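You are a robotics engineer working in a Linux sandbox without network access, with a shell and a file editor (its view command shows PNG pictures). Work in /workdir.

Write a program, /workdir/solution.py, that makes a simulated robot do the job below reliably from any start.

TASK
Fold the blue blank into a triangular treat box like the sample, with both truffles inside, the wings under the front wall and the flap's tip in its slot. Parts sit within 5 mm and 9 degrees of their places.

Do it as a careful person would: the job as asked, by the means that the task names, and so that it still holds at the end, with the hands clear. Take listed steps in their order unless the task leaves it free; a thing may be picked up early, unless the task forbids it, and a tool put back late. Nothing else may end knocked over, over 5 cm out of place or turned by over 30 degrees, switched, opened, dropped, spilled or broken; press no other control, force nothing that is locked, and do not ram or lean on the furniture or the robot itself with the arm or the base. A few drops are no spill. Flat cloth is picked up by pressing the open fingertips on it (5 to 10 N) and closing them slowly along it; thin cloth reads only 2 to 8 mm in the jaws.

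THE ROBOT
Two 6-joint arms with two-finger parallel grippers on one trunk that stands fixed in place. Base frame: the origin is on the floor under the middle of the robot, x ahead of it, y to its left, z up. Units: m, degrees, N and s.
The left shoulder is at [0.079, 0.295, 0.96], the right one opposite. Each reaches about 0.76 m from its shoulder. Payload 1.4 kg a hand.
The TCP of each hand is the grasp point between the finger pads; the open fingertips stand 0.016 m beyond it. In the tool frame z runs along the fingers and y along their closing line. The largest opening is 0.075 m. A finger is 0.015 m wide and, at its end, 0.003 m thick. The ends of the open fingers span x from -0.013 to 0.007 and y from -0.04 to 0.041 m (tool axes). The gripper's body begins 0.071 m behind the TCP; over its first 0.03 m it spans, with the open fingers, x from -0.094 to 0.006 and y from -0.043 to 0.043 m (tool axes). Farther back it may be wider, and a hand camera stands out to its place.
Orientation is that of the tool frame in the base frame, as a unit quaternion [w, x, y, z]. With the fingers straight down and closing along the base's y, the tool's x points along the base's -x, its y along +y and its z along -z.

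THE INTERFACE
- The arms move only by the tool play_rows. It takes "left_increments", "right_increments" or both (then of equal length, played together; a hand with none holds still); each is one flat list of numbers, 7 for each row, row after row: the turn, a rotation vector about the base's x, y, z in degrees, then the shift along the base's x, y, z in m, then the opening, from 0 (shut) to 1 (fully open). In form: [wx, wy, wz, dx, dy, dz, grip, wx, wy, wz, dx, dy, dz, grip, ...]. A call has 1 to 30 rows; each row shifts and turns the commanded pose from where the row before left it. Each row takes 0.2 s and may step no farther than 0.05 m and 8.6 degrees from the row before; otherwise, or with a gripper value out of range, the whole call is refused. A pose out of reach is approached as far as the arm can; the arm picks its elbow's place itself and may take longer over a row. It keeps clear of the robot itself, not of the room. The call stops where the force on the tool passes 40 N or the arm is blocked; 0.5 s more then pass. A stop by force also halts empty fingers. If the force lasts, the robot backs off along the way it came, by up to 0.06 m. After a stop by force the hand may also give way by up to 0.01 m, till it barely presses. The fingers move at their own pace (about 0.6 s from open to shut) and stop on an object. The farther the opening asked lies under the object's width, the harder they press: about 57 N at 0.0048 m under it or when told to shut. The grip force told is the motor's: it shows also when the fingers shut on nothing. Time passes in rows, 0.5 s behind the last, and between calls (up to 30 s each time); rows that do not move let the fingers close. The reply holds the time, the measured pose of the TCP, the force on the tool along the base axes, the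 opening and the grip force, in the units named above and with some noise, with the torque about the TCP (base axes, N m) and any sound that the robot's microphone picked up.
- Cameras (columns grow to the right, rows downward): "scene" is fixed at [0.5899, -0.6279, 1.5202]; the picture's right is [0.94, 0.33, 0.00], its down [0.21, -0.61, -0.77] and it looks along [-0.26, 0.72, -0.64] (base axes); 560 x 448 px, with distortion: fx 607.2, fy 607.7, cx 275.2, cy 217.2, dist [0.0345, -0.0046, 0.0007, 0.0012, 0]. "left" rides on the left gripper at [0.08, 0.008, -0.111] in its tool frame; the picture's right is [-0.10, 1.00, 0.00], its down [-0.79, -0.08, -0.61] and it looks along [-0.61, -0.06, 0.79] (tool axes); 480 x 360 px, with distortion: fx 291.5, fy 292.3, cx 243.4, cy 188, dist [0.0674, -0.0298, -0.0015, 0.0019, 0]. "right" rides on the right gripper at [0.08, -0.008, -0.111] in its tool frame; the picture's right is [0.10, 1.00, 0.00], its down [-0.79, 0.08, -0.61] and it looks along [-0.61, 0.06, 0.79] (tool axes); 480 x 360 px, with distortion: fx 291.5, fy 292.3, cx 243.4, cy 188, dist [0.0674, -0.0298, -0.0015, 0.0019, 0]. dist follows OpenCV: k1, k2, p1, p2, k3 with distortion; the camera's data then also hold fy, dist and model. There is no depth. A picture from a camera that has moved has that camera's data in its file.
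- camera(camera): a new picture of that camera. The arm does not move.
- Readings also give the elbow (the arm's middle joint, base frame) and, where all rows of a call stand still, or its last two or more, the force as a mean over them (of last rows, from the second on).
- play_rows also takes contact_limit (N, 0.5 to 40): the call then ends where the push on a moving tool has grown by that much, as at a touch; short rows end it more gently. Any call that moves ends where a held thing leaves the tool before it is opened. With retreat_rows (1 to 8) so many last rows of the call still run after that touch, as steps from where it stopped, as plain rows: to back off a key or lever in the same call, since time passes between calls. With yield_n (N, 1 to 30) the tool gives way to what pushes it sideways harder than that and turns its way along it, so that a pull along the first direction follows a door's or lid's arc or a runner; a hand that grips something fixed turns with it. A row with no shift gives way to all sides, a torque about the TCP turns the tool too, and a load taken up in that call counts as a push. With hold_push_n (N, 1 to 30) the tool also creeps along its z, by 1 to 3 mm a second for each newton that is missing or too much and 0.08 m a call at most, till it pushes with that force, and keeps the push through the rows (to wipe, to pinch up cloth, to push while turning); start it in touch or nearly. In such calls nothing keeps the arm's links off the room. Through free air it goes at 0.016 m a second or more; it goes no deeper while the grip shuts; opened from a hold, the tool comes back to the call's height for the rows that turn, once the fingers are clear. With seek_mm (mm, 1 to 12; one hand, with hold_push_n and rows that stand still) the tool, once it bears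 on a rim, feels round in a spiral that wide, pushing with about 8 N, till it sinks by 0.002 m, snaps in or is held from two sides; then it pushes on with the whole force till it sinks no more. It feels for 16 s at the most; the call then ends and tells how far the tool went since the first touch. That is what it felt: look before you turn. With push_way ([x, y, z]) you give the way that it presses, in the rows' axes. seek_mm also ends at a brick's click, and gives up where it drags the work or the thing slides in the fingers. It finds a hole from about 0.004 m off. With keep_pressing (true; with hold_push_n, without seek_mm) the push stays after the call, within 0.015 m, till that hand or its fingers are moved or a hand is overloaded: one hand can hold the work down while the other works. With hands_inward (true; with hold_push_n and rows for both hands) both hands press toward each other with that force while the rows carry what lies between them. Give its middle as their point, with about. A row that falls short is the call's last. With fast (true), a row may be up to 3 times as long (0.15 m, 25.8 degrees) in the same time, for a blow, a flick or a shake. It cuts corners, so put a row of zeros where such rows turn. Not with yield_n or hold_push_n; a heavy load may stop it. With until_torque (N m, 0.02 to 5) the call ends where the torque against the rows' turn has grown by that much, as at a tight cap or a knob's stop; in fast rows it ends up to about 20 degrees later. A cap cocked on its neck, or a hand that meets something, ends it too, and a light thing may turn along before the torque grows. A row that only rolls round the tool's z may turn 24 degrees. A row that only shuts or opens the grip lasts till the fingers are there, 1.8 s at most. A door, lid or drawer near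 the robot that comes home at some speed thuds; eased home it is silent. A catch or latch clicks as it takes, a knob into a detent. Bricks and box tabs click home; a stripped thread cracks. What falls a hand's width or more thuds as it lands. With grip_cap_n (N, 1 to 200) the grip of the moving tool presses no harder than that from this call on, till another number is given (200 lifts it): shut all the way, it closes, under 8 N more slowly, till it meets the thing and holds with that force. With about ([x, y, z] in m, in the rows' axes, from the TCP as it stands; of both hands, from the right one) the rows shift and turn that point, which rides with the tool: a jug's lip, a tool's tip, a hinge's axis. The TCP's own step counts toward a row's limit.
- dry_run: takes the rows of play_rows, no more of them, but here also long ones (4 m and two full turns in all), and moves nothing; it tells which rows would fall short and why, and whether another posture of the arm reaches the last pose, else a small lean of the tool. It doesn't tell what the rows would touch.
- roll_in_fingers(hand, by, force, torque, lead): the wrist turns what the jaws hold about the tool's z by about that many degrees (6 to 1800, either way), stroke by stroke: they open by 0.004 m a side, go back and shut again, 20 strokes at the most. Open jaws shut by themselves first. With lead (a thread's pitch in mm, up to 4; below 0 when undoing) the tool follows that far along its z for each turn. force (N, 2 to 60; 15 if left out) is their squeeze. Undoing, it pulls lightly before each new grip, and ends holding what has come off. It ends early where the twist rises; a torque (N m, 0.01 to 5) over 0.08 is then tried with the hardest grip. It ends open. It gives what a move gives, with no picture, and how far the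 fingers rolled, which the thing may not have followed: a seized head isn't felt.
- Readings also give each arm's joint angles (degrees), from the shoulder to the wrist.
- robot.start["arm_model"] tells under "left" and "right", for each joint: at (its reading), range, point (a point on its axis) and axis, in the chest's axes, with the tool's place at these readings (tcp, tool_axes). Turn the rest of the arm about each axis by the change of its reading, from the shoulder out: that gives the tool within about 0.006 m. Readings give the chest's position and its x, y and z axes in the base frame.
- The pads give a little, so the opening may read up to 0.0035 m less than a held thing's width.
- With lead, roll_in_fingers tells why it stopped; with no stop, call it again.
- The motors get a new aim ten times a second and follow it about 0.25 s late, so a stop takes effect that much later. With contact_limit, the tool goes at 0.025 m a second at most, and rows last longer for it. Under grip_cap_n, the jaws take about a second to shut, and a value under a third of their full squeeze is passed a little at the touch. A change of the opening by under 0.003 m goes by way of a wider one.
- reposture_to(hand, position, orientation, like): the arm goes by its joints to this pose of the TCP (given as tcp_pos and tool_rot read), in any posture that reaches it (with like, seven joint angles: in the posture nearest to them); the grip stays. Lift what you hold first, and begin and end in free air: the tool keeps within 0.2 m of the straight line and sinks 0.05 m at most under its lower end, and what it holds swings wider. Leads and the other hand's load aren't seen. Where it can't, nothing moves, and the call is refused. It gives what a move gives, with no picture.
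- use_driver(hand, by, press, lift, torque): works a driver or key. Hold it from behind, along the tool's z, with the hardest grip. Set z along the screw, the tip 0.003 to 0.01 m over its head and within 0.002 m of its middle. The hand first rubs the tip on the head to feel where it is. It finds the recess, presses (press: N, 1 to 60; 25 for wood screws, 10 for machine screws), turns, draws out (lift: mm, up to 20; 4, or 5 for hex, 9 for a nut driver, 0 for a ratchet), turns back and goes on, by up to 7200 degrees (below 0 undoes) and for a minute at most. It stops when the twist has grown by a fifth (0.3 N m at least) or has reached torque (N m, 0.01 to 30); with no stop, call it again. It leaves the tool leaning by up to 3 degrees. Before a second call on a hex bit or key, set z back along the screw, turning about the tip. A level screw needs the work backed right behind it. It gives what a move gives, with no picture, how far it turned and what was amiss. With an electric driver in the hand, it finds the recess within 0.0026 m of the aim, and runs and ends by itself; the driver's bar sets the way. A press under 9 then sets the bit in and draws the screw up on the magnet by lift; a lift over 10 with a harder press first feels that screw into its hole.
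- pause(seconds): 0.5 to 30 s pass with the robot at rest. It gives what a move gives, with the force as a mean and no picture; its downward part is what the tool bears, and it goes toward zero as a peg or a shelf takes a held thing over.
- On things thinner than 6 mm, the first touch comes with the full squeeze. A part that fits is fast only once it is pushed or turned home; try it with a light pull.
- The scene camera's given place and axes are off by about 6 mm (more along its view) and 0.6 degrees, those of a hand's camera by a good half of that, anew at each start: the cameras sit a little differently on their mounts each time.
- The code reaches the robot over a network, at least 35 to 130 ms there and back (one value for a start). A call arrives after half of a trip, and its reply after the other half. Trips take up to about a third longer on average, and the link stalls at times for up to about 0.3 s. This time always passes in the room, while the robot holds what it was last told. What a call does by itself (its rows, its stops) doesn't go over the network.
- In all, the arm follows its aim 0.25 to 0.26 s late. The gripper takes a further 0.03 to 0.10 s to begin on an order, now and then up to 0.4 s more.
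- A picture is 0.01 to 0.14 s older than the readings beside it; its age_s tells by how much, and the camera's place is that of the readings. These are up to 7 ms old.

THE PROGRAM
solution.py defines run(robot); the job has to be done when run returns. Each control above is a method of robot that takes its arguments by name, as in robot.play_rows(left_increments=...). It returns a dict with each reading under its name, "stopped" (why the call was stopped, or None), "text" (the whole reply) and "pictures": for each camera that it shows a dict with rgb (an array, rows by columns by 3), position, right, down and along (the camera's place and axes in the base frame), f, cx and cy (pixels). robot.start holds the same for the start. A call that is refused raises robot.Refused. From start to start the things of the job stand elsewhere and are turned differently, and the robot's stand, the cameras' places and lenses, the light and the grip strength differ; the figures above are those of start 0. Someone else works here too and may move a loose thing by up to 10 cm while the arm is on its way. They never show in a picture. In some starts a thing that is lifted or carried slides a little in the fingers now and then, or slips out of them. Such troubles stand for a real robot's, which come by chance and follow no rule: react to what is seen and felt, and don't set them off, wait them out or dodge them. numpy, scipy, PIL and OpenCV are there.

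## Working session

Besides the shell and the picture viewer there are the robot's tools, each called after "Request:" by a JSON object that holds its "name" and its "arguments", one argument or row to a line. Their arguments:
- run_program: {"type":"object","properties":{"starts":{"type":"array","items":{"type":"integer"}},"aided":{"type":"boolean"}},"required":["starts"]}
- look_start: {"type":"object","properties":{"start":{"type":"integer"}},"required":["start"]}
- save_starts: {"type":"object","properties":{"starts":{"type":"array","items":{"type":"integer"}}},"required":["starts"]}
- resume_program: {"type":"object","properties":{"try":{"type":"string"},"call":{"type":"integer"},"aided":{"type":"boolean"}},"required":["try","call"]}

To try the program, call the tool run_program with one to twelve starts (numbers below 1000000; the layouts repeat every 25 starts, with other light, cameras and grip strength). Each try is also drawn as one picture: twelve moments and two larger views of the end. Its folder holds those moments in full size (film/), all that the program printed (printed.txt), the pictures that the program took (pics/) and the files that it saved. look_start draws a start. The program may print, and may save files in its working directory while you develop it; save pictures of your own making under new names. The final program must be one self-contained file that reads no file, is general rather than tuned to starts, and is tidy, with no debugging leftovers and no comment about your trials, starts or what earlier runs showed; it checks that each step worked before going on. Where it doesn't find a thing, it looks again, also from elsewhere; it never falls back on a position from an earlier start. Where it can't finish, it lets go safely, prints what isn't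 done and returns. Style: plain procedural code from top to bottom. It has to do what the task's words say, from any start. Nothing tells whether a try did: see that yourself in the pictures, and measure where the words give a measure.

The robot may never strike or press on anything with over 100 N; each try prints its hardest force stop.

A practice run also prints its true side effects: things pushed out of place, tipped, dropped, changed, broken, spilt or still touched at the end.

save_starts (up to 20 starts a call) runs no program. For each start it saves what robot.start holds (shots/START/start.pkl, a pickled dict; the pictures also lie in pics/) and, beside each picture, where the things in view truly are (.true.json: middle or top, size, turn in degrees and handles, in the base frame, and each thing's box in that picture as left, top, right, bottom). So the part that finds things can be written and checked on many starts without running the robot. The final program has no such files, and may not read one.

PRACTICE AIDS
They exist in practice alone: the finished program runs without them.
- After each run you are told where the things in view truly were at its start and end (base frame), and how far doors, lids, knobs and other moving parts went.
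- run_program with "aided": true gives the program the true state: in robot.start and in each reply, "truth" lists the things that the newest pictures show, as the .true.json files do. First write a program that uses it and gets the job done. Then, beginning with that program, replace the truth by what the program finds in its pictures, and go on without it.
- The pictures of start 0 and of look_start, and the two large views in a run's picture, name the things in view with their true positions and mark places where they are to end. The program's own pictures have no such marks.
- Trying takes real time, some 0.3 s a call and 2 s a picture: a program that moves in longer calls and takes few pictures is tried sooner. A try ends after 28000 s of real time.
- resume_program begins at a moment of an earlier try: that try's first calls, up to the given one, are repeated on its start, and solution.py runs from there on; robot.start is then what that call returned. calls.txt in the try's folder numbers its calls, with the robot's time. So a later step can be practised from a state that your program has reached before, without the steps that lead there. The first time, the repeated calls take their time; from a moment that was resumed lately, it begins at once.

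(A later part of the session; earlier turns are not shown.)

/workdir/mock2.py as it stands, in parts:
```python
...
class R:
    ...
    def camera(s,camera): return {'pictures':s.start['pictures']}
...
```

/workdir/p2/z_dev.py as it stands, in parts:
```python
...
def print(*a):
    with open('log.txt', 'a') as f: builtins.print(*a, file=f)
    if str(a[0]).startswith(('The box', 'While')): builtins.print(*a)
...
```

Request:
{"name": "run_program", "arguments": {
  "starts": [100,101,102,103,104,105,106,107,108,109],
  "aided": false
}}

```text
start 100: the program ran to its end; ended at 843 s after 484 calls; force stops 0; side effects: none; picture: runs/086_start100/film.png
truly, at the start (base frame, m): blue box blank middle [0.469, 0.188, 0.751], turned 14.0 degrees; gold truffle middle [0.432, 0.002, 0.764], turned -72.0 degrees; gold truffle middle [0.45, -0.053, 0.764], turned -72.0 degrees; blue box blank left end middle [0.402, 0.172, 0.751], turned to 0.0 degrees (shut 90.0, open 0.0); blue box blank left wing middle [0.396, 0.143, 0.751], turned to 0.0 degrees (shut 90.0, open 0.0); blue box blank back middle [0.451, 0.257, 0.751], turned to 0.0 degrees (shut 120.0, open 0.0); blue box blank flap middle [0.438, 0.309, 0.751], turned to 0.0 degrees (shut 120.0, open 0.0); blue box blank tip middle [0.431, 0.339, 0.751], turned to 0.0 degrees (shut 90.0, open 0.0); ruler middle [0.42, -0.43, 0.751], turned -10.0 degrees; blue box blank front middle [0.486, 0.121, 0.751], turned to 0.0 degrees (shut 120.0, open 0.0); blue box blank right end middle [0.536, 0.206, 0.751], turned to 0.0 degrees (shut 90.0, open 0.0); blue box blank right wing middle [0.555, 0.183, 0.751], turned to 0.0 degrees (shut 90.0, open 0.0); truffle dish middle [0.441, -0.025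, 0.754], turned -72.0 degrees; kitchen scale tare button middle [0.604, -0.465, 0.769], slid to -0.0 (shut 0.0, open 0.002); base of the mint box middle [0.673, 0.243, 0.774], turned to -0.0 degrees (shut 0.0, open 19.0); finished sample box middle [0.482, 0.538, 0.782], turned -120.0 degrees
truly, at the end (base frame, m): blue box blank middle [0.461, 0.167, 0.751], turned -29.0 degrees; ruler middle [0.42, -0.43, 0.751], turned -10.0 degrees; finished sample box middle [0.482, 0.538, 0.782], turned -120.0 degrees; blue box blank left end middle [0.418, 0.191, 0.77], turned to 92.9 degrees (shut 90.0, open 0.0); blue box blank back middle [0.469, 0.182, 0.782], turned to 120.6 degrees (shut 120.0, open 0.0); blue box blank flap middle [0.456, 0.158, 0.798], turned to 117.6 degrees (shut 120.0, open 0.0); kitchen scale tare button middle [0.604, -0.465, 0.769], slid to -0.0 (shut 0.0, open 0.002); blue box blank front middle [0.452, 0.151, 0.78], turned to 119.3 degrees (shut 120.0, open 0.0); long blue card offcut middle [0.611, 0.521, 0.75], its own corners [[0.585, 0.573, 0.75], [0.61, 0.482, 0.75], [0.636, 0.506, 0.75], [0.636, 0.506, 0.75]], 100% lying open; blue box blank right end middle [0.504, 0.143, 0.77], turned to 91.7 degrees (shut 90.0, open 0.0); kitchen scale middle [0.69, -0.41, 0.759], turned -90.0 degrees; base of the mint box middle [0.673, 0.243, 0.774], turned to -0.0 degrees (shut 0.0, open 19.0); taped front base flap of the blue box middle [0.699, 0.311, 0.77], turned to 0.1 degrees (shut 90.0, open 0.0); back base flap of the blue box middle [0.699, 0.344, 0.754], turned to -0.1 degrees (shut 90.0, open 0.0); floral paper triangle middle [0.709, 0.491, 0.75], its own corners [[0.671, 0.505, 0.75], [0.709, 0.451, 0.75], [0.709, 0.451, 0.75],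 [0.745, 0.517, 0.75]], 100% lying open; right side of the mint box middle [0.677, 0.208, 0.766], turned to 0.0 degrees (shut 0.0, open 19.0)
truly, parts that move: blue box blank left end turns from 90 (shut) to 0 (open) degrees: 0 at the start, 0 to 165.9 on the way, 92.9 at the end; blue box blank left wing turns from 90 (shut) to 0 (open) degrees: 0 at the start, -2.4 to 155.7 on the way, 87.1 at the end; blue box blank back turns from 120 (shut) to 0 (open) degrees: 0 at the start, 0 to 120.6 on the way, 120.6 at the end; blue box blank flap turns from 120 (shut) to 0 (open) degrees: 0 at the start, -11.6 to 117.6 on the way, 117.6 at the end; blue box blank tip turns from 90 (shut) to 0 (open) degrees: 0 at the start, 0 to 172 on the way, 97.8 at the end; blue box blank front turns from 120 (shut) to 0 (open) degrees: 0 at the start, 0 to 120.4 on the way, 119.3 at the end; blue box blank right end turns from 90 (shut) to 0 (open) degrees: 0 at the start, 0 to 167.4 on the way, 91.7 at the end; blue box blank right wing turns from 90 (shut) to 0 (open) degrees: 0 at the start, -9.2 to 146.1 on the way, 87.7 at the end
putting the truffles in: the arm was stopped in row 5 (right hand): the held thing left the tool; the commanded pose is now the measured one
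The box is shut with both truffles inside.

start 101: the program ran to its end; ended at 798 s after 447 calls; force stops 0; side effects: none; picture: runs/086_start101/film.png
truly, at the start (base frame, m): blue box blank middle [0.524, 0.085, 0.751], turned 20.0 degrees; gold truffle middle [0.521, -0.147, 0.764], turned -111.0 degrees; gold truffle middle [0.518, -0.2, 0.764], turned 156.0 degrees; truffle dish middle [0.511, -0.174, 0.754], turned -111.0 degrees; blue box blank left wing middle [0.456, 0.033, 0.751], turned to 0.0 degrees (shut 90.0, open 0.0); blue box blank left end middle [0.459, 0.062, 0.751], turned to 0.0 degrees (shut 90.0, open 0.0); blue box blank front middle [0.547, 0.02, 0.751], turned to 0.0 degrees (shut 120.0, open 0.0); finished sample box middle [0.576, 0.419, 0.782], turned -93.0 degrees; blue box blank tip middle [0.472, 0.232, 0.751], turned to 0.0 degrees (shut 90.0, open 0.0); blue box blank flap middle [0.482, 0.202, 0.751], turned to 0.0 degrees (shut 120.0, open 0.0); blue box blank back middle [0.5, 0.152, 0.751], turned to 0.0 degrees (shut 120.0, open 0.0); blue box blank right wing middle [0.611, 0.088, 0.751], turned to 0.0 degrees (shut 90.0, open 0.0); blue box blank right end middle [0.589, 0.109, 0.751], turned to 0.0 degrees (shut 90.0, open 0.0)
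truly, at the end (base frame, m): ruler middle [0.52, -0.58, 0.751], turned -10.0 degrees; truffle dish middle [0.511, -0.174, 0.754], turned -111.0 degrees; blue box blank left end middle [0.448, 0.108, 0.77], turned to 92.3 degrees (shut 90.0, open 0.0); blue box blank back middle [0.499, 0.099, 0.782], turned to 120.4 degrees (shut 120.0, open 0.0); blue box blank flap middle [0.487, 0.076, 0.798], turned to 120.8 degrees (shut 120.0, open 0.0); blue box blank front middle [0.483, 0.069, 0.78], turned to 120.4 degrees (shut 120.0, open 0.0)
truly, parts that move: blue box blank left wing turns from 90 (shut) to 0 (open) degrees: 0 at the start, -6.4 to 155.8 on the way, 88.7 at the end; blue box blank left end turns from 90 (shut) to 0 (open) degrees: 0 at the start, 0 to 166.9 on the way, 92.3 at the end; blue box blank front turns from 120 (shut) to 0 (open) degrees: 0 at the start, 0 to 120.5 on the way, 120.4 at the end; blue box blank tip turns from 90 (shut) to 0 (open) degrees: 0 at the start, 0 to 172 on the way, 92.5 at the end; blue box blank flap turns from 120 (shut) to 0 (open) degrees: 0 at the start, -6 to 120.9 on the way, 120.8 at the end; blue box blank back turns from 120 (shut) to 0 (open) degrees: 0 at the start, 0 to 120.6 on the way, 120.4 at the end; blue box blank right wing turns from 90 (shut) to 0 (open) degrees: 0 at the start, -7 to 153.9 on the way, 88.5 at the end; blue box blank right end turns from 90 (shut) to 0 (open) degrees: 0 at the start, 0 to 167 on the way, 92.6 at the end
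putting the truffles in: the arm was stopped in row 5 (right hand): the held thing left the tool; the commanded pose is now the measured one
The box is shut with both truffles inside.

start 102: the program ran to its end; ended at 1010 s after 554 calls; force stops 0; side effects: none; picture: runs/086_start102/film.png
truly, at the start (base frame, m): blue box blank middle [0.497, 0.161, 0.751], turned -24.0 degrees; gold truffle middle [0.423, -0.058, 0.764], turned -75.0 degrees; gold truffle middle [0.436, -0.099, 0.764], turned -81.0 degrees; ruler middle [0.42, -0.48, 0.751], turned -10.0 degrees; blue box blank left wing middle [0.411, 0.171, 0.751], turned to 0.0 degrees (shut 90.0, open 0.0); blue box blank left end middle [0.434, 0.189, 0.751], turned to 0.0 degrees (shut 90.0, open 0.0); blue box blank front middle [0.469, 0.098, 0.751], turned to 0.0 degrees (shut 120.0, open 0.0); blue box blank back middle [0.526, 0.226, 0.751], turned to 0.0 degrees (shut 120.0, open 0.0); blue box blank right end middle [0.56, 0.133, 0.751], turned to 0.0 degrees (shut 90.0, open 0.0); truffle dish middle [0.432, -0.071, 0.754], turned -81.0 degrees; blue box blank right wing middle [0.562, 0.103, 0.751], turned to 0.0 degrees (shut 90.0, open 0.0); blue box blank flap middle [0.548, 0.274, 0.751], turned to 0.0 degrees (shut 120.0, open 0.0); kitchen scale tare button middle [0.604, -0.515, 0.769], slid to -0.0 (shut 0.0, open 0.002); blue box blank tip middle [0.561, 0.303, 0.751], turned to 0.0 degrees (shut 90.0, open 0.0); base of the mint box middle [0.673, 0.193, 0.774], turned to -0.0 degrees (shut 0.0, open 19.0)
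truly, at the end (base frame, m): blue box blank middle [0.473, 0.166, 0.751], turned -31.0 degrees; ruler middle [0.42, -0.48, 0.751], turned -10.0 degrees; finished sample box middle [0.509, 0.51, 0.782], turned -70.0 degrees; blue box blank left end middle [0.426, 0.194, 0.769], turned to 73.9 degrees (shut 90.0, open 0.0); blue box blank left wing middle [0.424, 0.176, 0.779], turned to 95.8 degrees (shut 90.0, open 0.0); blue box blank back middle [0.481, 0.179, 0.782], turned to 121.4 degrees (shut 120.0, open 0.0); blue box blank flap middle [0.467, 0.156, 0.797], turned to 119.7 degrees (shut 120.0, open 0.0); blue box blank front middle [0.463, 0.15, 0.78], turned to 119.0 degrees (shut 120.0, open 0.0); long blue card offcut middle [0.611, 0.471, 0.75], its own corners [[0.585, 0.523, 0.75], [0.61, 0.433, 0.75], [0.636, 0.456, 0.75], [0.636, 0.456, 0.75]], 100% lying open; kitchen scale tare button middle [0.604, -0.515, 0.769], slid to -0.0 (shut 0.0, open 0.002); blue box blank right wing middle [0.506, 0.127, 0.779], turned to 96.2 degrees (shut 90.0, open 0.0); blue box blank right end middle [0.521, 0.137, 0.769], turned to 72.5 degrees (shut 90.0, open 0.0); truffle dish middle [0.431, -0.071, 0.754], turned -81.0 degrees; kitchen scale middle [0.69, -0.46, 0.759], turned -90.0 degrees; floral paper triangle middle [0.708, 0.441, 0.75], its own corners [[0.671, 0.455, 0.75], [0.709, 0.401, 0.75], [0.709, 0.401, 0.75], [0.745, 0.467, 0.75]], 100% lying open; back base flap of the blue box middle [0.699, 0.294, 0.754], turned to -0.1 degrees (shut 90.0, open 0.0)
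truly, parts that move: blue box blank left wing turns from 90 (shut) to 0 (open) degrees: 0 at the start, -6.9 to 158.1 on the way, 95.8 at the end; blue box blank left end turns from 90 (shut) to 0 (open) degrees: 0 at the start, 0 to 167 on the way, 73.9 at the end; blue box blank front turns from 120 (shut) to 0 (open) degrees: 0 at the start, -0.1 to 119 on the way, 119 at the end; blue box blank back turns from 120 (shut) to 0 (open) degrees: 0 at the start, 0 to 146.9 on the way, 121.4 at the end; blue box blank right end turns from 90 (shut) to 0 (open) degrees: 0 at the start, 0 to 167 on the way, 72.5 at the end; blue box blank right wing turns from 90 (shut) to 0 (open) degrees: 0 at the start, -6.7 to 121.5 on the way, 96.2 at the end; blue box blank flap turns from 120 (shut) to 0 (open) degrees: 0 at the start, -18.1 to 119.7 on the way, 119.7 at the end; kitchen scale tare button slides from 0 (shut) to 2 (open) mm: -0 at the start, -0 to -0 on the way, -0 at the end
folding the ends: the arm was stopped in row 6 (left hand): the held thing left the tool; the commanded pose is now the measured one
The box is shut with both truffles inside.

start 103: the program ran to its end; ended at 755 s after 419 calls; force stops 1, the hardest at 40 N; side effects: none; picture: runs/086_start103/film.png
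truly, at the start (base frame, m): blue box blank middle [0.49, 0.089, 0.751], turned 5.0 degrees; gold truffle middle [0.424, -0.15, 0.764], turned -84.0 degrees; gold truffle middle [0.43, -0.208, 0.764], turned -84.0 degrees; blue box blank left wing middle [0.411, 0.055, 0.751], turned to 0.0 degrees (shut 90.0, open 0.0); blue box blank left end middle [0.421, 0.083, 0.751], turned to 0.0 degrees (shut 90.0, open 0.0); blue box blank back middle [0.484, 0.16, 0.751], turned to 0.0 degrees (shut 120.0, open 0.0); blue box blank flap middle [0.479, 0.213, 0.751], turned to 0.0 degrees (shut 120.0, open 0.0); blue box blank front middle [0.496, 0.02, 0.751], turned to 0.0 degrees (shut 120.0, open 0.0); blue box blank tip middle [0.476, 0.244, 0.751], turned to 0.0 degrees (shut 90.0, open 0.0); truffle dish middle [0.427, -0.179, 0.754], turned -84.0 degrees; blue box blank right end middle [0.559, 0.095, 0.751], turned to 0.0 degrees (shut 90.0, open 0.0); blue box blank right wing middle [0.575, 0.07, 0.751], turned to 0.0 degrees (shut 90.0, open 0.0); finished sample box middle [0.481, 0.365, 0.782], turned -120.0 degrees; base of the mint box middle [0.673, 0.093, 0.774], turned to -0.0 degrees (shut 0.0, open 19.0); right side of the mint box middle [0.677, 0.058, 0.766], turned to 0.0 degrees (shut 0.0, open 19.0); front of the mint box middle [0.696, 0.071, 0.78], turned to -0.0 degrees (shut 0.0, open 19.0)
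truly, at the end (base frame, m): blue box blank middle [0.459, 0.1, 0.751], turned -25.0 degrees; finished sample box middle [0.481, 0.365, 0.782], turned -120.0 degrees; ruler middle [0.42, -0.58, 0.751], turned -10.0 degrees; truffle dish middle [0.427, -0.179, 0.754], turned -84.0 degrees; long blue card offcut middle [0.611, 0.371, 0.75], its own corners [[0.585, 0.423, 0.75], [0.61, 0.332, 0.75], [0.636, 0.356, 0.75], [0.636, 0.356, 0.75]], 100% lying open; blue box blank left end middle [0.415, 0.121, 0.77], turned to 94.7 degrees (shut 90.0, open 0.0); blue box blank back middle [0.466, 0.115, 0.782], turned to 120.6 degrees (shut 120.0, open 0.0); blue box blank flap middle [0.455, 0.09, 0.798], turned to 117.6 degrees (shut 120.0, open 0.0); blue box blank front middle [0.452, 0.084, 0.78], turned to 120.0 degrees (shut 120.0, open 0.0); kitchen scale tare button middle [0.604, -0.615, 0.769], slid to -0.0 (shut 0.0, open 0.002); blue box blank right end middle [0.504, 0.08, 0.77], turned to 92.8 degrees (shut 90.0, open 0.0); floral paper triangle middle [0.708, 0.341, 0.75], its own corners [[0.671, 0.355, 0.75], [0.709, 0.301, 0.75], [0.709, 0.301, 0.75], [0.745, 0.367, 0.75]], 100% lying open; kitchen scale middle [0.69, -0.56, 0.759], turned -90.0 degrees
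truly, parts that move: blue box blank left wing turns from 90 (shut) to 0 (open) degrees: 0 at the start, -5.7 to 154 on the way, 86.6 at the end; blue box blank left end turns from 90 (shut) to 0 (open) degrees: 0 at the start, 0 to 166.8 on the way, 94.7 at the end; blue box blank back turns from 120 (shut) to 0 (open) degrees: 0 at the start, 0 to 120.6 on the way, 120.6 at the end; blue box blank flap turns from 120 (shut) to 0 (open) degrees: 0 at the start, -2.4 to 117.6 on the way, 117.6 at the end; blue box blank front turns from 120 (shut) to 0 (open) degrees: 0 at the start, 0 to 120.4 on the way, 120 at the end; blue box blank tip turns from 90 (shut) to 0 (open) degrees: 0 at the start, 0 to 172 on the way, 95.7 at the end; blue box blank right end turns from 90 (shut) to 0 (open) degrees: 0 at the start, 0 to 166.6 on the way, 92.8 at the end; blue box blank right wing turns from 90 (shut) to 0 (open) degrees: 0 at the start, -5.2 to 155.7 on the way, 87.5 at the end
folding the ends: the arm was stopped in row 1 (left hand): the force on the tool passed its limit at 40 N (the readings are from after the stop); the commanded pose is now the measured one
The box is shut with both truffles inside.

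start 104: the program ran to its end; ended at 863 s after 482 calls; force stops 0; side effects: none; picture: runs/086_start104/film.png
truly, at the start (base frame, m): blue box blank middle [0.534, 0.086, 0.751], turned 8.0 degrees; gold truffle middle [0.479, -0.157, 0.764], turned 42.0 degrees; gold truffle middle [0.48, -0.214, 0.764], turned -42.0 degrees; ruler middle [0.47, -0.58, 0.751], turned -10.0 degrees; finished sample box middle [0.583, 0.406, 0.782], turned -86.0 degrees; blue box blank tip middle [0.512, 0.24, 0.751], turned to 0.0 degrees (shut 90.0, open 0.0); blue box blank flap middle [0.516, 0.209, 0.751], turned to 0.0 degrees (shut 120.0, open 0.0); blue box blank back middle [0.524, 0.157, 0.751], turned to 0.0 degrees (shut 120.0, open 0.0)
truly, at the end (base frame, m): blue box blank middle [0.485, 0.082, 0.751], turned -24.0 degrees; ruler middle [0.47, -0.58, 0.751], turned -10.0 degrees; finished sample box middle [0.583, 0.406, 0.782], turned -86.0 degrees; truffle dish middle [0.468, -0.172, 0.754], turned -85.0 degrees; blue box blank left end middle [0.44, 0.102, 0.77], turned to 92.9 degrees (shut 90.0, open 0.0); long blue card offcut middle [0.661, 0.371, 0.75], its own corners [[0.635, 0.423, 0.75], [0.66, 0.332, 0.75], [0.686, 0.356, 0.75], [0.686, 0.356, 0.75]], 100% lying open; blue box blank back middle [0.492, 0.097, 0.782], turned to 120.6 degrees (shut 120.0, open 0.0); blue box blank flap middle [0.481, 0.072, 0.798], turned to 118.2 degrees (shut 120.0, open 0.0); blue box blank front middle [0.478, 0.066, 0.78], turned to 120.1 degrees (shut 120.0, open 0.0); kitchen scale tare button middle [0.654, -0.615, 0.769], slid to -0.0 (shut 0.0, open 0.002); blue box blank right end middle [0.53, 0.063, 0.77], turned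 to 92.0 degrees (shut 90.0, open 0.0)
truly, parts that move: blue box blank tip turns from 90 (shut) to 0 (open) degrees: 0 at the start, 0 to 172 on the way, 95.8 at the end; blue box blank flap turns from 120 (shut) to 0 (open) degrees: 0 at the start, -3 to 118.2 on the way, 118.2 at the end; blue box blank back turns from 120 (shut) to 0 (open) degrees: 0 at the start, 0 to 120.6 on the way, 120.6 at the end; kitchen scale tare button slides from 0 (shut) to 2 (open) mm: -0 at the start, -0 to -0 on the way, -0 at the end; blue box blank left end turns from 90 (shut) to 0 (open) degrees: 0 at the start, 0 to 166.8 on the way, 92.9 at the end; blue box blank left wing turns from 90 (shut) to 0 (open) degrees: 0 at the start, -5.9 to 154.7 on the way, 87.6 at the end; blue box blank front turns from 120 (shut) to 0 (open) degrees: 0 at the start, 0 to 120.4 on the way, 120.1 at the end; blue box blank right end turns from 90 (shut) to 0 (open) degrees: 0 at the start, 0 to 166.9 on the way, 92 at the end
The box is shut with both truffles inside.

start 105: the program ran to its end; ended at 775 s after 434 calls; force stops 0; side effects: none; picture: runs/086_start105/film.png
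truly, at the start (base frame, m): blue box blank middle [0.482, 0.144, 0.751], turned 26.0 degrees; gold truffle middle [0.488, -0.099, 0.764], turned -72.0 degrees; gold truffle middle [0.505, -0.145, 0.764], turned 37.0 degrees; blue box blank tip middle [0.414, 0.283, 0.751], turned to 0.0 degrees (shut 90.0, open 0.0); truffle dish middle [0.497, -0.127, 0.754], turned -72.0 degrees; finished sample box middle [0.533, 0.46, 0.782], turned -71.0 degrees; blue box blank flap middle [0.427, 0.255, 0.751], turned to 0.0 degrees (shut 120.0, open 0.0); blue box blank left wing middle [0.42, 0.084, 0.751], turned to 0.0 degrees (shut 90.0, open 0.0); blue box blank left end middle [0.42, 0.114, 0.751], turned to 0.0 degrees (shut 90.0, open 0.0); blue box blank back middle [0.451, 0.208, 0.751], turned to 0.0 degrees (shut 120.0, open 0.0); blue box blank front middle [0.513, 0.082, 0.751], turned to 0.0 degrees (shut 120.0, open 0.0)
truly, at the end (base frame, m): blue box blank middle [0.462, 0.141, 0.751], turned -24.0 degrees; ruler middle [0.47, -0.53, 0.751], turned -10.0 degrees; finished sample box middle [0.533, 0.46, 0.782], turned -71.0 degrees; blue box blank left end middle [0.418, 0.161, 0.77], turned to 92.6 degrees (shut 90.0, open 0.0); blue box blank back middle [0.469, 0.157, 0.782], turned to 120.5 degrees (shut 120.0, open 0.0); blue box blank flap middle [0.458, 0.132, 0.798], turned to 120.7 degrees (shut 120.0, open 0.0); blue box blank front middle [0.455, 0.125, 0.78], turned to 120.4 degrees (shut 120.0, open 0.0); long blue card offcut middle [0.661, 0.421, 0.75], its own corners [[0.635, 0.473, 0.75], [0.66, 0.382, 0.75], [0.686, 0.406, 0.75], [0.686, 0.406, 0.75]], 100% lying open; kitchen scale tare button middle [0.654, -0.565, 0.769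], slid to -0.0 (shut 0.0, open 0.002); truffle dish middle [0.497, -0.127, 0.754], turned -72.0 degrees; kitchen scale middle [0.74, -0.51, 0.759], turned -90.0 degrees
truly, parts that move: blue box blank tip turns from 90 (shut) to 0 (open) degrees: 0 at the start, 0 to 172 on the way, 96.6 at the end; blue box blank flap turns from 120 (shut) to 0 (open) degrees: 0 at the start, -1.4 to 120.8 on the way, 120.7 at the end; blue box blank left wing turns from 90 (shut) to 0 (open) degrees: 0 at the start, -7.6 to 140.5 on the way, 88.4 at the end; blue box blank left end turns from 90 (shut) to 0 (open) degrees: 0 at the start, 0 to 167.2 on the way, 92.6 at the end; blue box blank back turns from 120 (shut) to 0 (open) degrees: 0 at the start, 0 to 120.5 on the way, 120.5 at the end; blue box blank front turns from 120 (shut) to 0 (open) degrees: 0 at the start, 0 to 120.4 on the way, 120.4 at the end; kitchen scale tare button slides from 0 (shut) to 2 (open) mm: -0 at the start, -0 to -0 on the way, -0 at the end; blue box blank right end turns from 90 (shut) to 0 (open) degrees: 0 at the start, 0 to 166.7 on the way, 90.9 at the end
The box is shut with both truffles inside.

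start 106: the program ran to its end; ended at 861 s after 479 calls; force stops 1, the hardest at 40 N; side effects: none; picture: runs/086_start106/film.png
truly, at the start (base frame, m): blue box blank middle [0.539, 0.097, 0.751], turned -16.0 degrees; gold truffle middle [0.489, -0.094, 0.764], turned -87.0 degrees; gold truffle middle [0.492, -0.152, 0.764], turned -87.0 degrees; blue box blank left wing middle [0.452, 0.094, 0.751], turned to 0.0 degrees (shut 90.0, open 0.0); blue box blank left end middle [0.472, 0.116, 0.751], turned to 0.0 degrees (shut 90.0, open 0.0); ruler middle [0.47, -0.53, 0.751], turned -10.0 degrees; blue box blank front middle [0.52, 0.031, 0.751], turned to 0.0 degrees (shut 120.0, open 0.0); blue box blank back middle [0.558, 0.166, 0.751], turned to 0.0 degrees (shut 120.0, open 0.0); blue box blank flap middle [0.572, 0.217, 0.751], turned to 0.0 degrees (shut 120.0, open 0.0); blue box blank tip middle [0.58, 0.247, 0.751], turned to 0.0 degrees (shut 90.0, open 0.0); blue box blank right end middle [0.606, 0.079, 0.751], turned to 0.0 degrees (shut 90.0, open 0.0); blue box blank right wing middle [0.611, 0.05, 0.751], turned to 0.0 degrees (shut 90.0, open 0.0); truffle dish middle [0.49, -0.123, 0.754], turned -87.0 degrees
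truly, at the end (base frame, m): ruler middle [0.47, -0.53, 0.751], turned -10.0 degrees; finished sample box middle [0.562, 0.46, 0.782], turned -88.0 degrees; blue box blank left end middle [0.457, 0.123, 0.77], turned to 91.1 degrees (shut 90.0, open 0.0); blue box blank left wing middle [0.457, 0.103, 0.778], turned to 88.0 degrees (shut 90.0, open 0.0); long blue card offcut middle [0.661, 0.421, 0.75], its own corners [[0.635, 0.473, 0.75], [0.66, 0.382, 0.75], [0.686, 0.406, 0.75], [0.686, 0.406, 0.75]], 100% lying open; blue box blank back middle [0.508, 0.114, 0.782], turned to 120.5 degrees (shut 120.0, open 0.0); truffle dish middle [0.49, -0.123, 0.754], turned -87.0 degrees; blue box blank flap middle [0.495, 0.09, 0.798], turned to 118.5 degrees (shut 120.0, open 0.0); kitchen scale tare button middle [0.654, -0.565, 0.769], slid to -0.0 (shut 0.0, open 0.002); blue box blank front middle [0.491, 0.083, 0.78], turned to 119.3 degrees (shut 120.0, open 0.0); blue box blank right end middle [0.543, 0.076, 0.77], turned to 92.4 degrees (shut 90.0, open 0.0); kitchen scale middle [0.74, -0.51, 0.759], turned -90.0 degrees
truly, parts that move: blue box blank left wing turns from 90 (shut) to 0 (open) degrees: 0 at the start, -5.2 to 153.4 on the way, 88 at the end; blue box blank left end turns from 90 (shut) to 0 (open) degrees: 0 at the start, 0 to 166.7 on the way, 91.1 at the end; blue box blank front turns from 120 (shut) to 0 (open) degrees: 0 at the start, 0 to 120.4 on the way, 119.3 at the end; blue box blank back turns from 120 (shut) to 0 (open) degrees: 0 at the start, 0 to 120.6 on the way, 120.5 at the end; blue box blank flap turns from 120 (shut) to 0 (open) degrees: 0 at the start, -6.9 to 118.5 on the way, 118.5 at the end; blue box blank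 tip turns from 90 (shut) to 0 (open) degrees: 0 at the start, 0 to 172 on the way, 94.8 at the end; blue box blank right end turns from 90 (shut) to 0 (open) degrees: 0 at the start, 0 to 166 on the way, 92.4 at the end; blue box blank right wing turns from 90 (shut) to 0 (open) degrees: 0 at the start, -2.4 to 154.4 on the way, 87.4 at the end
folding the ends: the arm was stopped in row 21 (left hand): the force on the tool passed its limit at 40 N (the readings are from after the stop); the commanded pose is now the measured one
The box is shut with both truffles inside.

start 107: the program ran to its end; ended at 889 s after 454 calls; force stops 0; side effects: none; picture: runs/086_start107/film.png
truly, at the start (base frame, m): blue box blank middle [0.49, 0.087, 0.751], turned 3.0 degrees; gold truffle middle [0.416, -0.135, 0.764], turned 67.0 degrees; gold truffle middle [0.408, -0.181, 0.764], turned -84.0 degrees; truffle dish middle [0.405, -0.152, 0.754], turned -84.0 degrees; finished sample box middle [0.511, 0.417, 0.782], turned -90.0 degrees; blue box blank left wing middle [0.409, 0.057, 0.751], turned to 0.0 degrees (shut 90.0, open 0.0); blue box blank front middle [0.494, 0.018, 0.751], turned to 0.0 degrees (shut 120.0, open 0.0); blue box blank tip middle [0.483, 0.243, 0.751], turned to 0.0 degrees (shut 90.0, open 0.0); blue box blank left end middle [0.421, 0.084, 0.751], turned to 0.0 degrees (shut 90.0, open 0.0); blue box blank flap middle [0.485, 0.211, 0.751], turned to 0.0 degrees (shut 120.0, open 0.0); long blue card offcut middle [0.611, 0.371, 0.75], its own corners [[0.585, 0.423, 0.75], [0.61, 0.332, 0.75], [0.636, 0.356, 0.75], [0.636, 0.356, 0.75]], 100% lying open; blue box blank back middle [0.487, 0.158, 0.751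], turned to 0.0 degrees (shut 120.0, open 0.0); blue box blank right wing middle [0.574, 0.065, 0.751], turned to 0.0 degrees (shut 90.0, open 0.0); blue box blank right end middle [0.56, 0.091, 0.751], turned to 0.0 degrees (shut 90.0, open 0.0); ruler middle [0.42, -0.58, 0.751], turned -10.0 degrees
truly, at the end (base frame, m): blue box blank middle [0.454, 0.085, 0.751], turned -24.0 degrees; gold truffle middle [0.416, -0.135, 0.764], turned 67.0 degrees; gold truffle middle [0.408, -0.181, 0.764], turned -84.0 degrees; finished sample box middle [0.511, 0.417, 0.782], turned -90.0 degrees; ruler middle [0.42, -0.58, 0.751], turned -10.0 degrees; blue box blank tip middle [0.512, 0.216, 0.793], turned to 92.2 degrees (shut 90.0, open 0.0); blue box blank flap middle [0.502, 0.195, 0.78], turned to 0.0 degrees (shut 120.0, open 0.0); truffle dish middle [0.405, -0.152, 0.754], turned -84.0 degrees; blue box blank back middle [0.482, 0.149, 0.763], turned to 19.2 degrees (shut 120.0, open 0.0); blue box blank left end middle [0.409, 0.106, 0.77], turned to 92.3 degrees (shut 90.0, open 0.0); blue box blank left wing middle [0.411, 0.084, 0.778], turned to 82.2 degrees (shut 90.0, open 0.0); kitchen scale tare button middle [0.604, -0.615, 0.769], slid to -0.0 (shut 0.0, open 0.002); blue box blank right end middle [0.499, 0.066, 0.77], turned to 91.4 degrees (shut 90.0, open 0.0); blue box blank right wing middle [0.482, 0.053, 0.778], turned to 81.9 degrees (shut 90.0, open 0.0); blue box blank front middle [0.427, 0.025, 0.765], turned to 24.2 degrees (shut 120.0, open 0.0); kitchen scale middle [0.69, -0.56, 0.759], turned -90.0 degrees
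truly, parts that move: blue box blank left wing turns from 90 (shut) to 0 (open) degrees: 0 at the start, -6.4 to 155 on the way, 82.2 at the end; blue box blank front turns from 120 (shut) to 0 (open) degrees: 0 at the start, 0 to 65.8 on the way, 24.2 at the end; blue box blank tip turns from 90 (shut) to 0 (open) degrees: 0 at the start, 0 to 172 on the way, 92.2 at the end; blue box blank left end turns from 90 (shut) to 0 (open) degrees: 0 at the start, 0 to 166.9 on the way, 92.3 at the end; blue box blank flap turns from 120 (shut) to 0 (open) degrees: 0 at the start, -0.1 to 2.5 on the way, 0 at the end; blue box blank back turns from 120 (shut) to 0 (open) degrees: 0 at the start, 0 to 51.8 on the way, 19.2 at the end; blue box blank right wing turns from 90 (shut) to 0 (open) degrees: 0 at the start, -4.2 to 155.1 on the way, 81.9 at the end; blue box blank right end turns from 90 (shut) to 0 (open) degrees: 0 at the start, 0 to 166.3 on the way, 91.4 at the end
folding the back: a pose is out of the left arm's reach
folding the back: the blank is not where it was
folding the back: the blank is not where it was
folding the back: the blank is not where it was
folding the back: the blank is not where it was
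folding the back: the blank is not where it was
The box is not shut, and 0 of 2 truffles are inside. Stopped while folding the back: it did not work in 6 tries.

start 108: the program ran to its end; ended at 715 s after 401 calls; force stops 0; side effects: none; picture: runs/086_start108/film.png
truly, at the start (base frame, m): blue box blank middle [0.545, 0.135, 0.751], turned 24.0 degrees; gold truffle middle [0.463, -0.103, 0.764], turned -109.0 degrees; gold truffle middle [0.444, -0.158, 0.764], turned -109.0 degrees; blue box blank flap middle [0.495, 0.249, 0.751], turned to 0.0 degrees (shut 120.0, open 0.0); blue box blank left end middle [0.482, 0.108, 0.751], turned to 0.0 degrees (shut 90.0, open 0.0); blue box blank tip middle [0.483, 0.278, 0.751], turned to 0.0 degrees (shut 90.0, open 0.0); blue box blank back middle [0.517, 0.2, 0.751], turned to 0.0 degrees (shut 120.0, open 0.0); blue box blank left wing middle [0.48, 0.078, 0.751], turned to 0.0 degrees (shut 90.0, open 0.0); blue box blank front middle [0.573, 0.072, 0.751], turned to 0.0 degrees (shut 120.0, open 0.0); finished sample box middle [0.493, 0.429, 0.782], turned -57.0 degrees; blue box blank right end middle [0.609, 0.163, 0.751], turned to 0.0 degrees (shut 90.0, open 0.0); ruler middle [0.47, -0.53, 0.751], turned -10.0 degrees; blue box blank right wing middle [0.631, 0.144, 0.751], turned to 0.0 degrees (shut 90.0, open 0.0); truffle dish middle [0.454, -0.13, 0.754], turned -109.0 degrees; base of the mint box middle [0.723, 0.143, 0.774], turned to -0.0 degrees (shut 0.0, open 19.0); right side of the mint box middle [0.727, 0.108, 0.766], turned to 0.0 degrees (shut 0.0, open 19.0)
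truly, at the end (base frame, m): blue box blank middle [0.509, 0.132, 0.751], turned -23.0 degrees; finished sample box middle [0.493, 0.429, 0.782], turned -57.0 degrees; ruler middle [0.47, -0.53, 0.751], turned -10.0 degrees; blue box blank left end middle [0.464, 0.151, 0.77], turned to 91.7 degrees (shut 90.0, open 0.0); blue box blank back middle [0.515, 0.147, 0.782], turned to 120.6 degrees (shut 120.0, open 0.0); blue box blank flap middle [0.505, 0.122, 0.799], turned to 117.1 degrees (shut 120.0, open 0.0); blue box blank front middle [0.502, 0.115, 0.78], turned to 119.2 degrees (shut 120.0, open 0.0); truffle dish middle [0.454, -0.13, 0.754], turned -109.0 degrees; blue box blank right end middle [0.554, 0.113, 0.77], turned to 92.5 degrees (shut 90.0, open 0.0); kitchen scale tare button middle [0.654, -0.565, 0.769], slid to -0.0 (shut 0.0, open 0.002)
truly, parts that move: blue box blank flap turns from 120 (shut) to 0 (open) degrees: 0 at the start, -0.4 to 117.1 on the way, 117.1 at the end; blue box blank left end turns from 90 (shut) to 0 (open) degrees: 0 at the start, 0 to 167.1 on the way, 91.7 at the end; blue box blank tip turns from 90 (shut) to 0 (open) degrees: 0 at the start, 0 to 172 on the way, 92.6 at the end; blue box blank back turns from 120 (shut) to 0 (open) degrees: 0 at the start, 0 to 120.6 on the way, 120.6 at the end; blue box blank left wing turns from 90 (shut) to 0 (open) degrees: 0 at the start, -7.2 to 154.2 on the way, 87.7 at the end; blue box blank front turns from 120 (shut) to 0 (open) degrees: 0 at the start, 0 to 120.4 on the way, 119.2 at the end; blue box blank right end turns from 90 (shut) to 0 (open) degrees: 0 at the start, 0 to 166.5 on the way, 92.5 at the end; blue box blank right wing turns from 90 (shut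) to 0 (open) degrees: 0 at the start, -4.4 to 154.2 on the way, 87.3 at the end
The box is shut with both truffles inside.

start 109: the program ran to its end; ended at 1033 s after 531 calls; force stops 0; side effects: none; picture: runs/086_start109/film.png
truly, at the start (base frame, m): blue box blank middle [0.522, 0.007, 0.751], turned 32.0 degrees; gold truffle middle [0.514, -0.209, 0.764], turned -79.0 degrees; gold truffle middle [0.53, -0.276, 0.764], turned -43.0 degrees; finished sample box middle [0.545, 0.324, 0.782], turned -102.0 degrees; blue box blank tip middle [0.44, 0.139, 0.751], turned to 0.0 degrees (shut 90.0, open 0.0); ruler middle [0.52, -0.63, 0.751], turned -10.0 degrees; blue box blank flap middle [0.457, 0.113, 0.751], turned to 0.0 degrees (shut 120.0, open 0.0); blue box blank back middle [0.485, 0.068, 0.751], turned to 0.0 degrees (shut 120.0, open 0.0)
truly, at the end (base frame, m): blue box blank middle [0.476, 0.019, 0.751], turned -23.0 degrees; finished sample box middle [0.545, 0.324, 0.782], turned -102.0 degrees; truffle dish middle [0.52, -0.239, 0.754], turned -79.0 degrees; ruler middle [0.52, -0.63, 0.751], turned -10.0 degrees; blue box blank left end middle [0.431, 0.039, 0.77], turned to 91.8 degrees (shut 90.0, open 0.0); blue box blank back middle [0.483, 0.035, 0.782], turned to 120.6 degrees (shut 120.0, open 0.0); blue box blank left wing middle [0.434, 0.018, 0.778], turned to 87.7 degrees (shut 90.0, open 0.0); blue box blank front middle [0.469, 0.002, 0.78], turned to 119.3 degrees (shut 120.0, open 0.0)
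truly, parts that move: blue box blank tip turns from 90 (shut) to 0 (open) degrees: 0 at the start, 0 to 172 on the way, 96.7 at the end; blue box blank flap turns from 120 (shut) to 0 (open) degrees: 0 at the start, -6.6 to 117.1 on the way, 117.1 at the end; blue box blank back turns from 120 (shut) to 0 (open) degrees: 0 at the start, 0 to 120.6 on the way, 120.6 at the end; blue box blank left wing turns from 90 (shut) to 0 (open) degrees: 0 at the start, -6.6 to 160.4 on the way, 87.7 at the end; blue box blank left end turns from 90 (shut) to 0 (open) degrees: 0 at the start, 0 to 167 on the way, 91.8 at the end; blue box blank front turns from 120 (shut) to 0 (open) degrees: 0 at the start, 0 to 120.3 on the way, 119.3 at the end; blue box blank right end turns from 90 (shut) to 0 (open) degrees: 0 at the start, 0 to 167.2 on the way, 90.4 at the end; blue box blank right wing turns from 90 (shut) to 0 (open) degrees: 0 at the start, -7.8 to 109.9 on the way, 88.2 at the end
folding the ends: the arm was stopped in row 7 (left hand): the held thing left the tool; the commanded pose is now the measured one
folding the ends: the arm was stopped in row 7 (left hand): the held thing left the tool; the commanded pose is now the measured one
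folding the back: the blank's next place is out of reach
The box is shut with both truffles inside.
```

View /workdir/runs/086_start102/film.png

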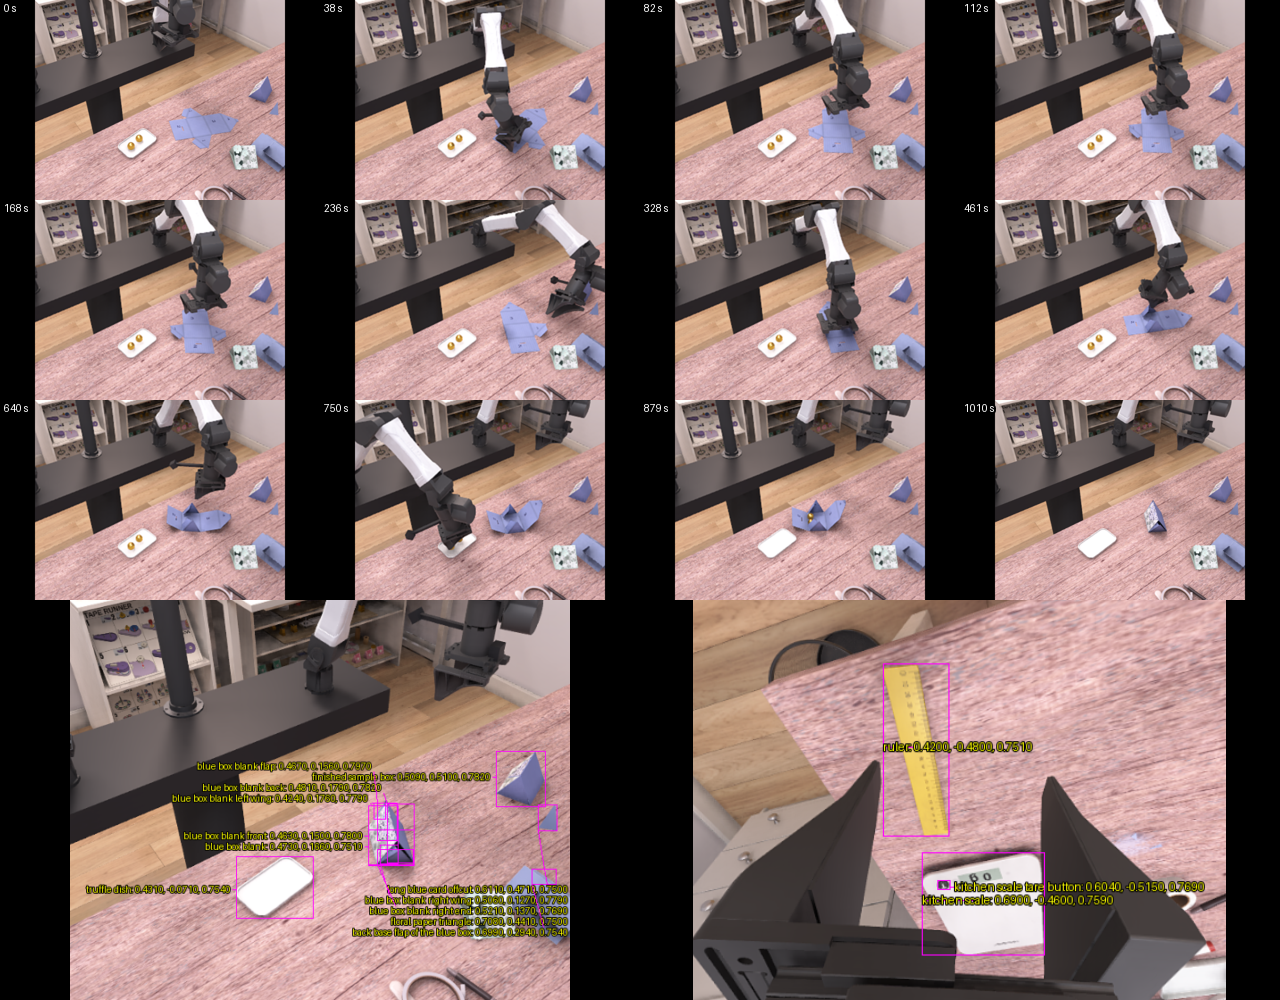

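```bash
cd /workdir; ls runs/086_start102 runs/086_start102/pics | head -20; ls runs/086_start102/pics | tail -40 | tr '\n' ' '; echo; tail -130 runs/086_start102/calls.txt | cut -c1-100 | awk '{printf "%s | ", $0}' | cut -c1-6000; cat pic.py
```

```text
runs/086_start102:
calls.txt
film
film.png
pics
printed.txt
solution.py

runs/086_start102/pics:
000_left.json
000_left.png
000_right.json
000_right.png
000_scene.json
000_scene.png
003_scene.json
003_scene.png
005_left.json
005_left.png
008_left.json
453_left.json 453_left.png 456_right.json 456_right.png 458_right.json 458_right.png 464_right.json 464_right.png 471_right.json 471_right.png 481_right.json 481_right.png 483_right.json 483_right.png 485_right.json 485_right.png 490_right.json 490_right.png 498_right.json 498_right.png 508_right.json 508_right.png 511_right.json 511_right.png 514_left.json 514_left.png 538_left.json 538_left.png 542_right.json 542_right.png 545_left.json 545_left.png 574_left.json 574_left.png 577_right.json 577_right.png 580_left.json 580_left.png 605_left.json 605_left.png 
425 760.9 s play_rows | 426 762.1 s play_rows | 427 763.3 s play_rows | 428 764.5 s play_rows | 429 766.1 s play_rows | 430 767.5 s play_rows | 431 769.1 s play_rows | 432 773.8 s play_rows | 433 773.9 s camera | 434 777.9 s play_rows | 435 778.0 s camera | 436 780.5 s play_rows | 437 780.6 s camera | 438 782.4 s play_rows | 439 783.6 s play_rows | 440 784.8 s play_rows | 441 786.0 s play_rows | 442 786.1 s camera | 443 787.9 s play_rows | 444 789.0 s play_rows | 445 790.2 s play_rows | 446 793.6 s play_rows | 447 795.4 s play_rows | 448 799.0 s play_rows | 449 799.1 s camera | 450 801.6 s play_rows | 451 802.8 s play_rows | 452 804.0 s play_rows | 453 805.2 s play_rows | 454 806.4 s play_rows | 455 808.1 s play_rows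 | 456 809.7 s play_rows | 457 811.5 s play_rows | 458 814.0 s play_rows | 459 814.0 s camera | 460 817.5 s play_rows | 461 820.1 s play_rows | 462 820.2 s camera | 463 823.4 s play_rows | 464 826.8 s play_rows | 465 826.9 s camera | 466 829.5 s play_rows | 467 830.7 s play_rows | 468 831.9 s play_rows | 469 833.5 s play_rows | 470 834.7 s play_rows | 471 836.5 s play_rows | 472 838.3 s play_rows | 473 840.1 s play_rows | 474 842.0 s play_rows | 475 843.8 s play_rows | 476 847.6 s play_rows | 477 850.4 s play_rows | 478 851.8 s play_rows | 479 853.2 s play_rows | 480 854.6 s play_rows | 481 856.0 s play_rows | 482 857.9 s play_rows | 483 859.5 s play_rows | 484 861.0 s play_rows | 485 862.5 s play_rows | 486 868.3 s play_rows | 487 870.9 s play_rows | 488 871.0 s camera | 489 878.6 s play_rows | 490 884.0 s play_rows | 491 884.1 s camera | 492 888.5 s play_rows | 493 891.6 s play_rows | 494 891.6 s camera | 495 894.2 s play_rows | 496 895.3 s play_rows | 497 896.5 s play_rows | 498 897.7 s play_rows | 499 898.9 s play_rows | 500 900.3 s play_rows | 501 901.5 s play_rows | 502 902.7 s play_rows | 503 903.9 s play_rows | 504 905.0 s play_rows | 505 906.9 s play_rows | 506 908.6 s play_rows | 507 910.5 s play_rows | 508 912.3 s play_rows | 509 914.1 s play_rows | 510 917.9 s play_rows | 511 920.7 s play_rows | 512 922.6 s play_rows | 513 924.0 s play_rows | 514 925.4 s play_rows | 515 926.8 s play_rows | 516 928.1 s play_rows | 517 929.5 s play_rows | 518 931.1 s play_rows | 519 932.3 s play_rows | 520 938.1 s play_rows | 521 940.8 s play_rows | 522 940.9 s camera | 523 946.4 s play_rows | 524 951.9 s play_rows | 525 952.0 s camera | 526 956.2 s play_rows | 527 959.2 s play_rows | 528 959.3 s camera | 529 961.6 s play_rows | 530 962.8 s play_rows | 531 963.9 s play_rows | 532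 965.1 s play_rows | 533 966.7 s play_rows | 534 967.9 s play_rows | 535 969.1 s play_rows | 536 970.3 s play_rows | 537 971.5 s play_rows | 538 973.2 s play_rows | 539 975.2 s play_rows | 540 977.0 s play_rows | 541 978.8 s play_rows | 542 980.6 s play_rows | 543 984.4 s play_rows | 544 987.2 s play_rows | 545 988.6 s play_rows | 546 990.5 s play_rows | 547 991.9 s play_rows | 548 993.5 s play_rows | 549 994.9 s play_rows | 550 1000.3 s play_rows | 551 1002.8 s play_rows | 552 1002.8 s camera | 553 1008.8 s play_rows | 554 1010.4 s play_rows | 
import sys,glob,cv2,numpy as np
# pic.py run cols scale call...
run=sorted(glob.glob('runs/'+sys.argv[1]+'*'))[-1]
f=[x for x in sorted(glob.glob(run+'/pics/*.png'),key=lambda x:int(x.split('/')[-1].split('_')[0])) if '/000_' not in x]
calls=[int(l.split()[0]) for l in open(run+'/calls.txt') if l.strip().endswith('camera')]
m=dict(zip(calls[::-1],f[::-1]))
cols=int(sys.argv[2]); sc=float(sys.argv[3]); W,H=int(480*sc),int(360*sc); ims=[]
for c in map(int,sys.argv[4:]):
    im=cv2.resize(cv2.imread(m[c]),(W,H),interpolation=cv2.INTER_CUBIC if sc>1 else cv2.INTER_AREA)
    cv2.putText(im,str(c),(3,14),0,0.5,(0,255,255),1); ims.append(im)
while len(ims)%cols: ims.append(ims[0]*0)
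cv2.imwrite('a.png',np.vstack([np.hstack(ims[i:i+cols]) for i in range(0,len(ims),cols)]))
```

```bash
cd /workdir && python pic.py 086_start102 3 1 459 462 465 488 491 494 522 528 552
```

```text
(no output)
```

View /workdir/a.png

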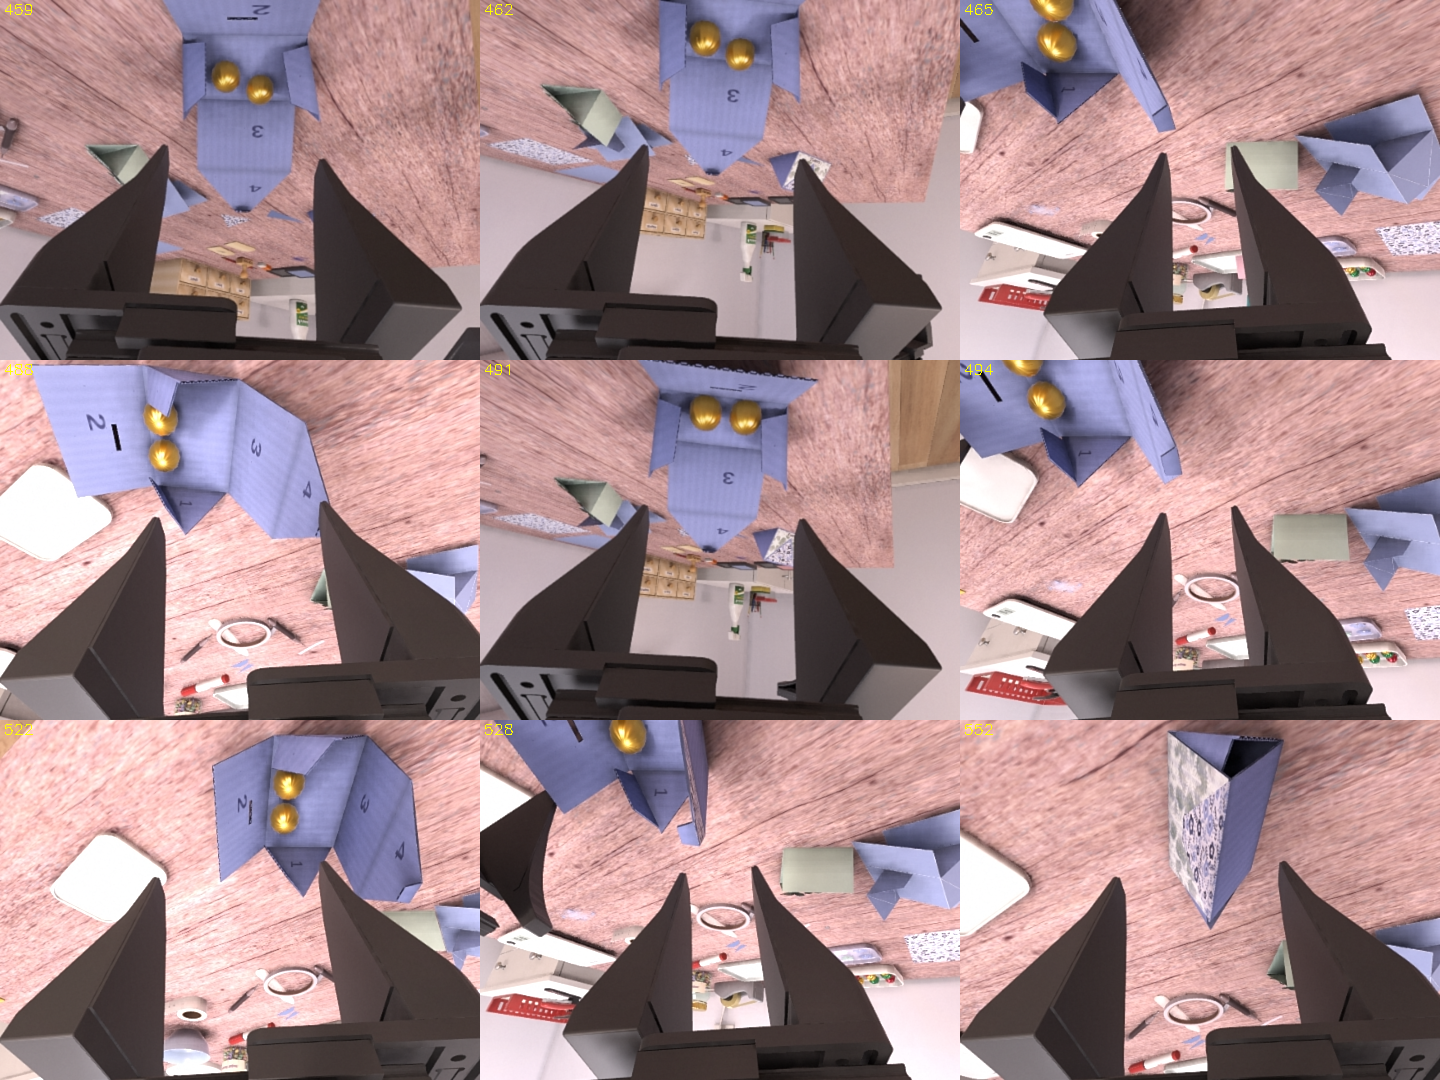

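```bash
cd /workdir && cat > solution.py <<'EOF'
import numpy as np
def run(robot):
    s = robot.start
    for k in ('left_tcp_pos','left_tool_rot','right_tcp_pos','right_tool_rot','right_ft_force','right_joint angles','right_width'): print(k, s[k])
    for c in ('right','left','scene'):
        r = robot.camera(camera=c)
    for t in r['truth']:
        if 'blank' in t['name'] or 'dish' in t['name']: print(t['name'], t.get('centre'), t.get('yaw'), t.get('now'), t.get('tilt'))
EOF
```

```text
(no output)
```

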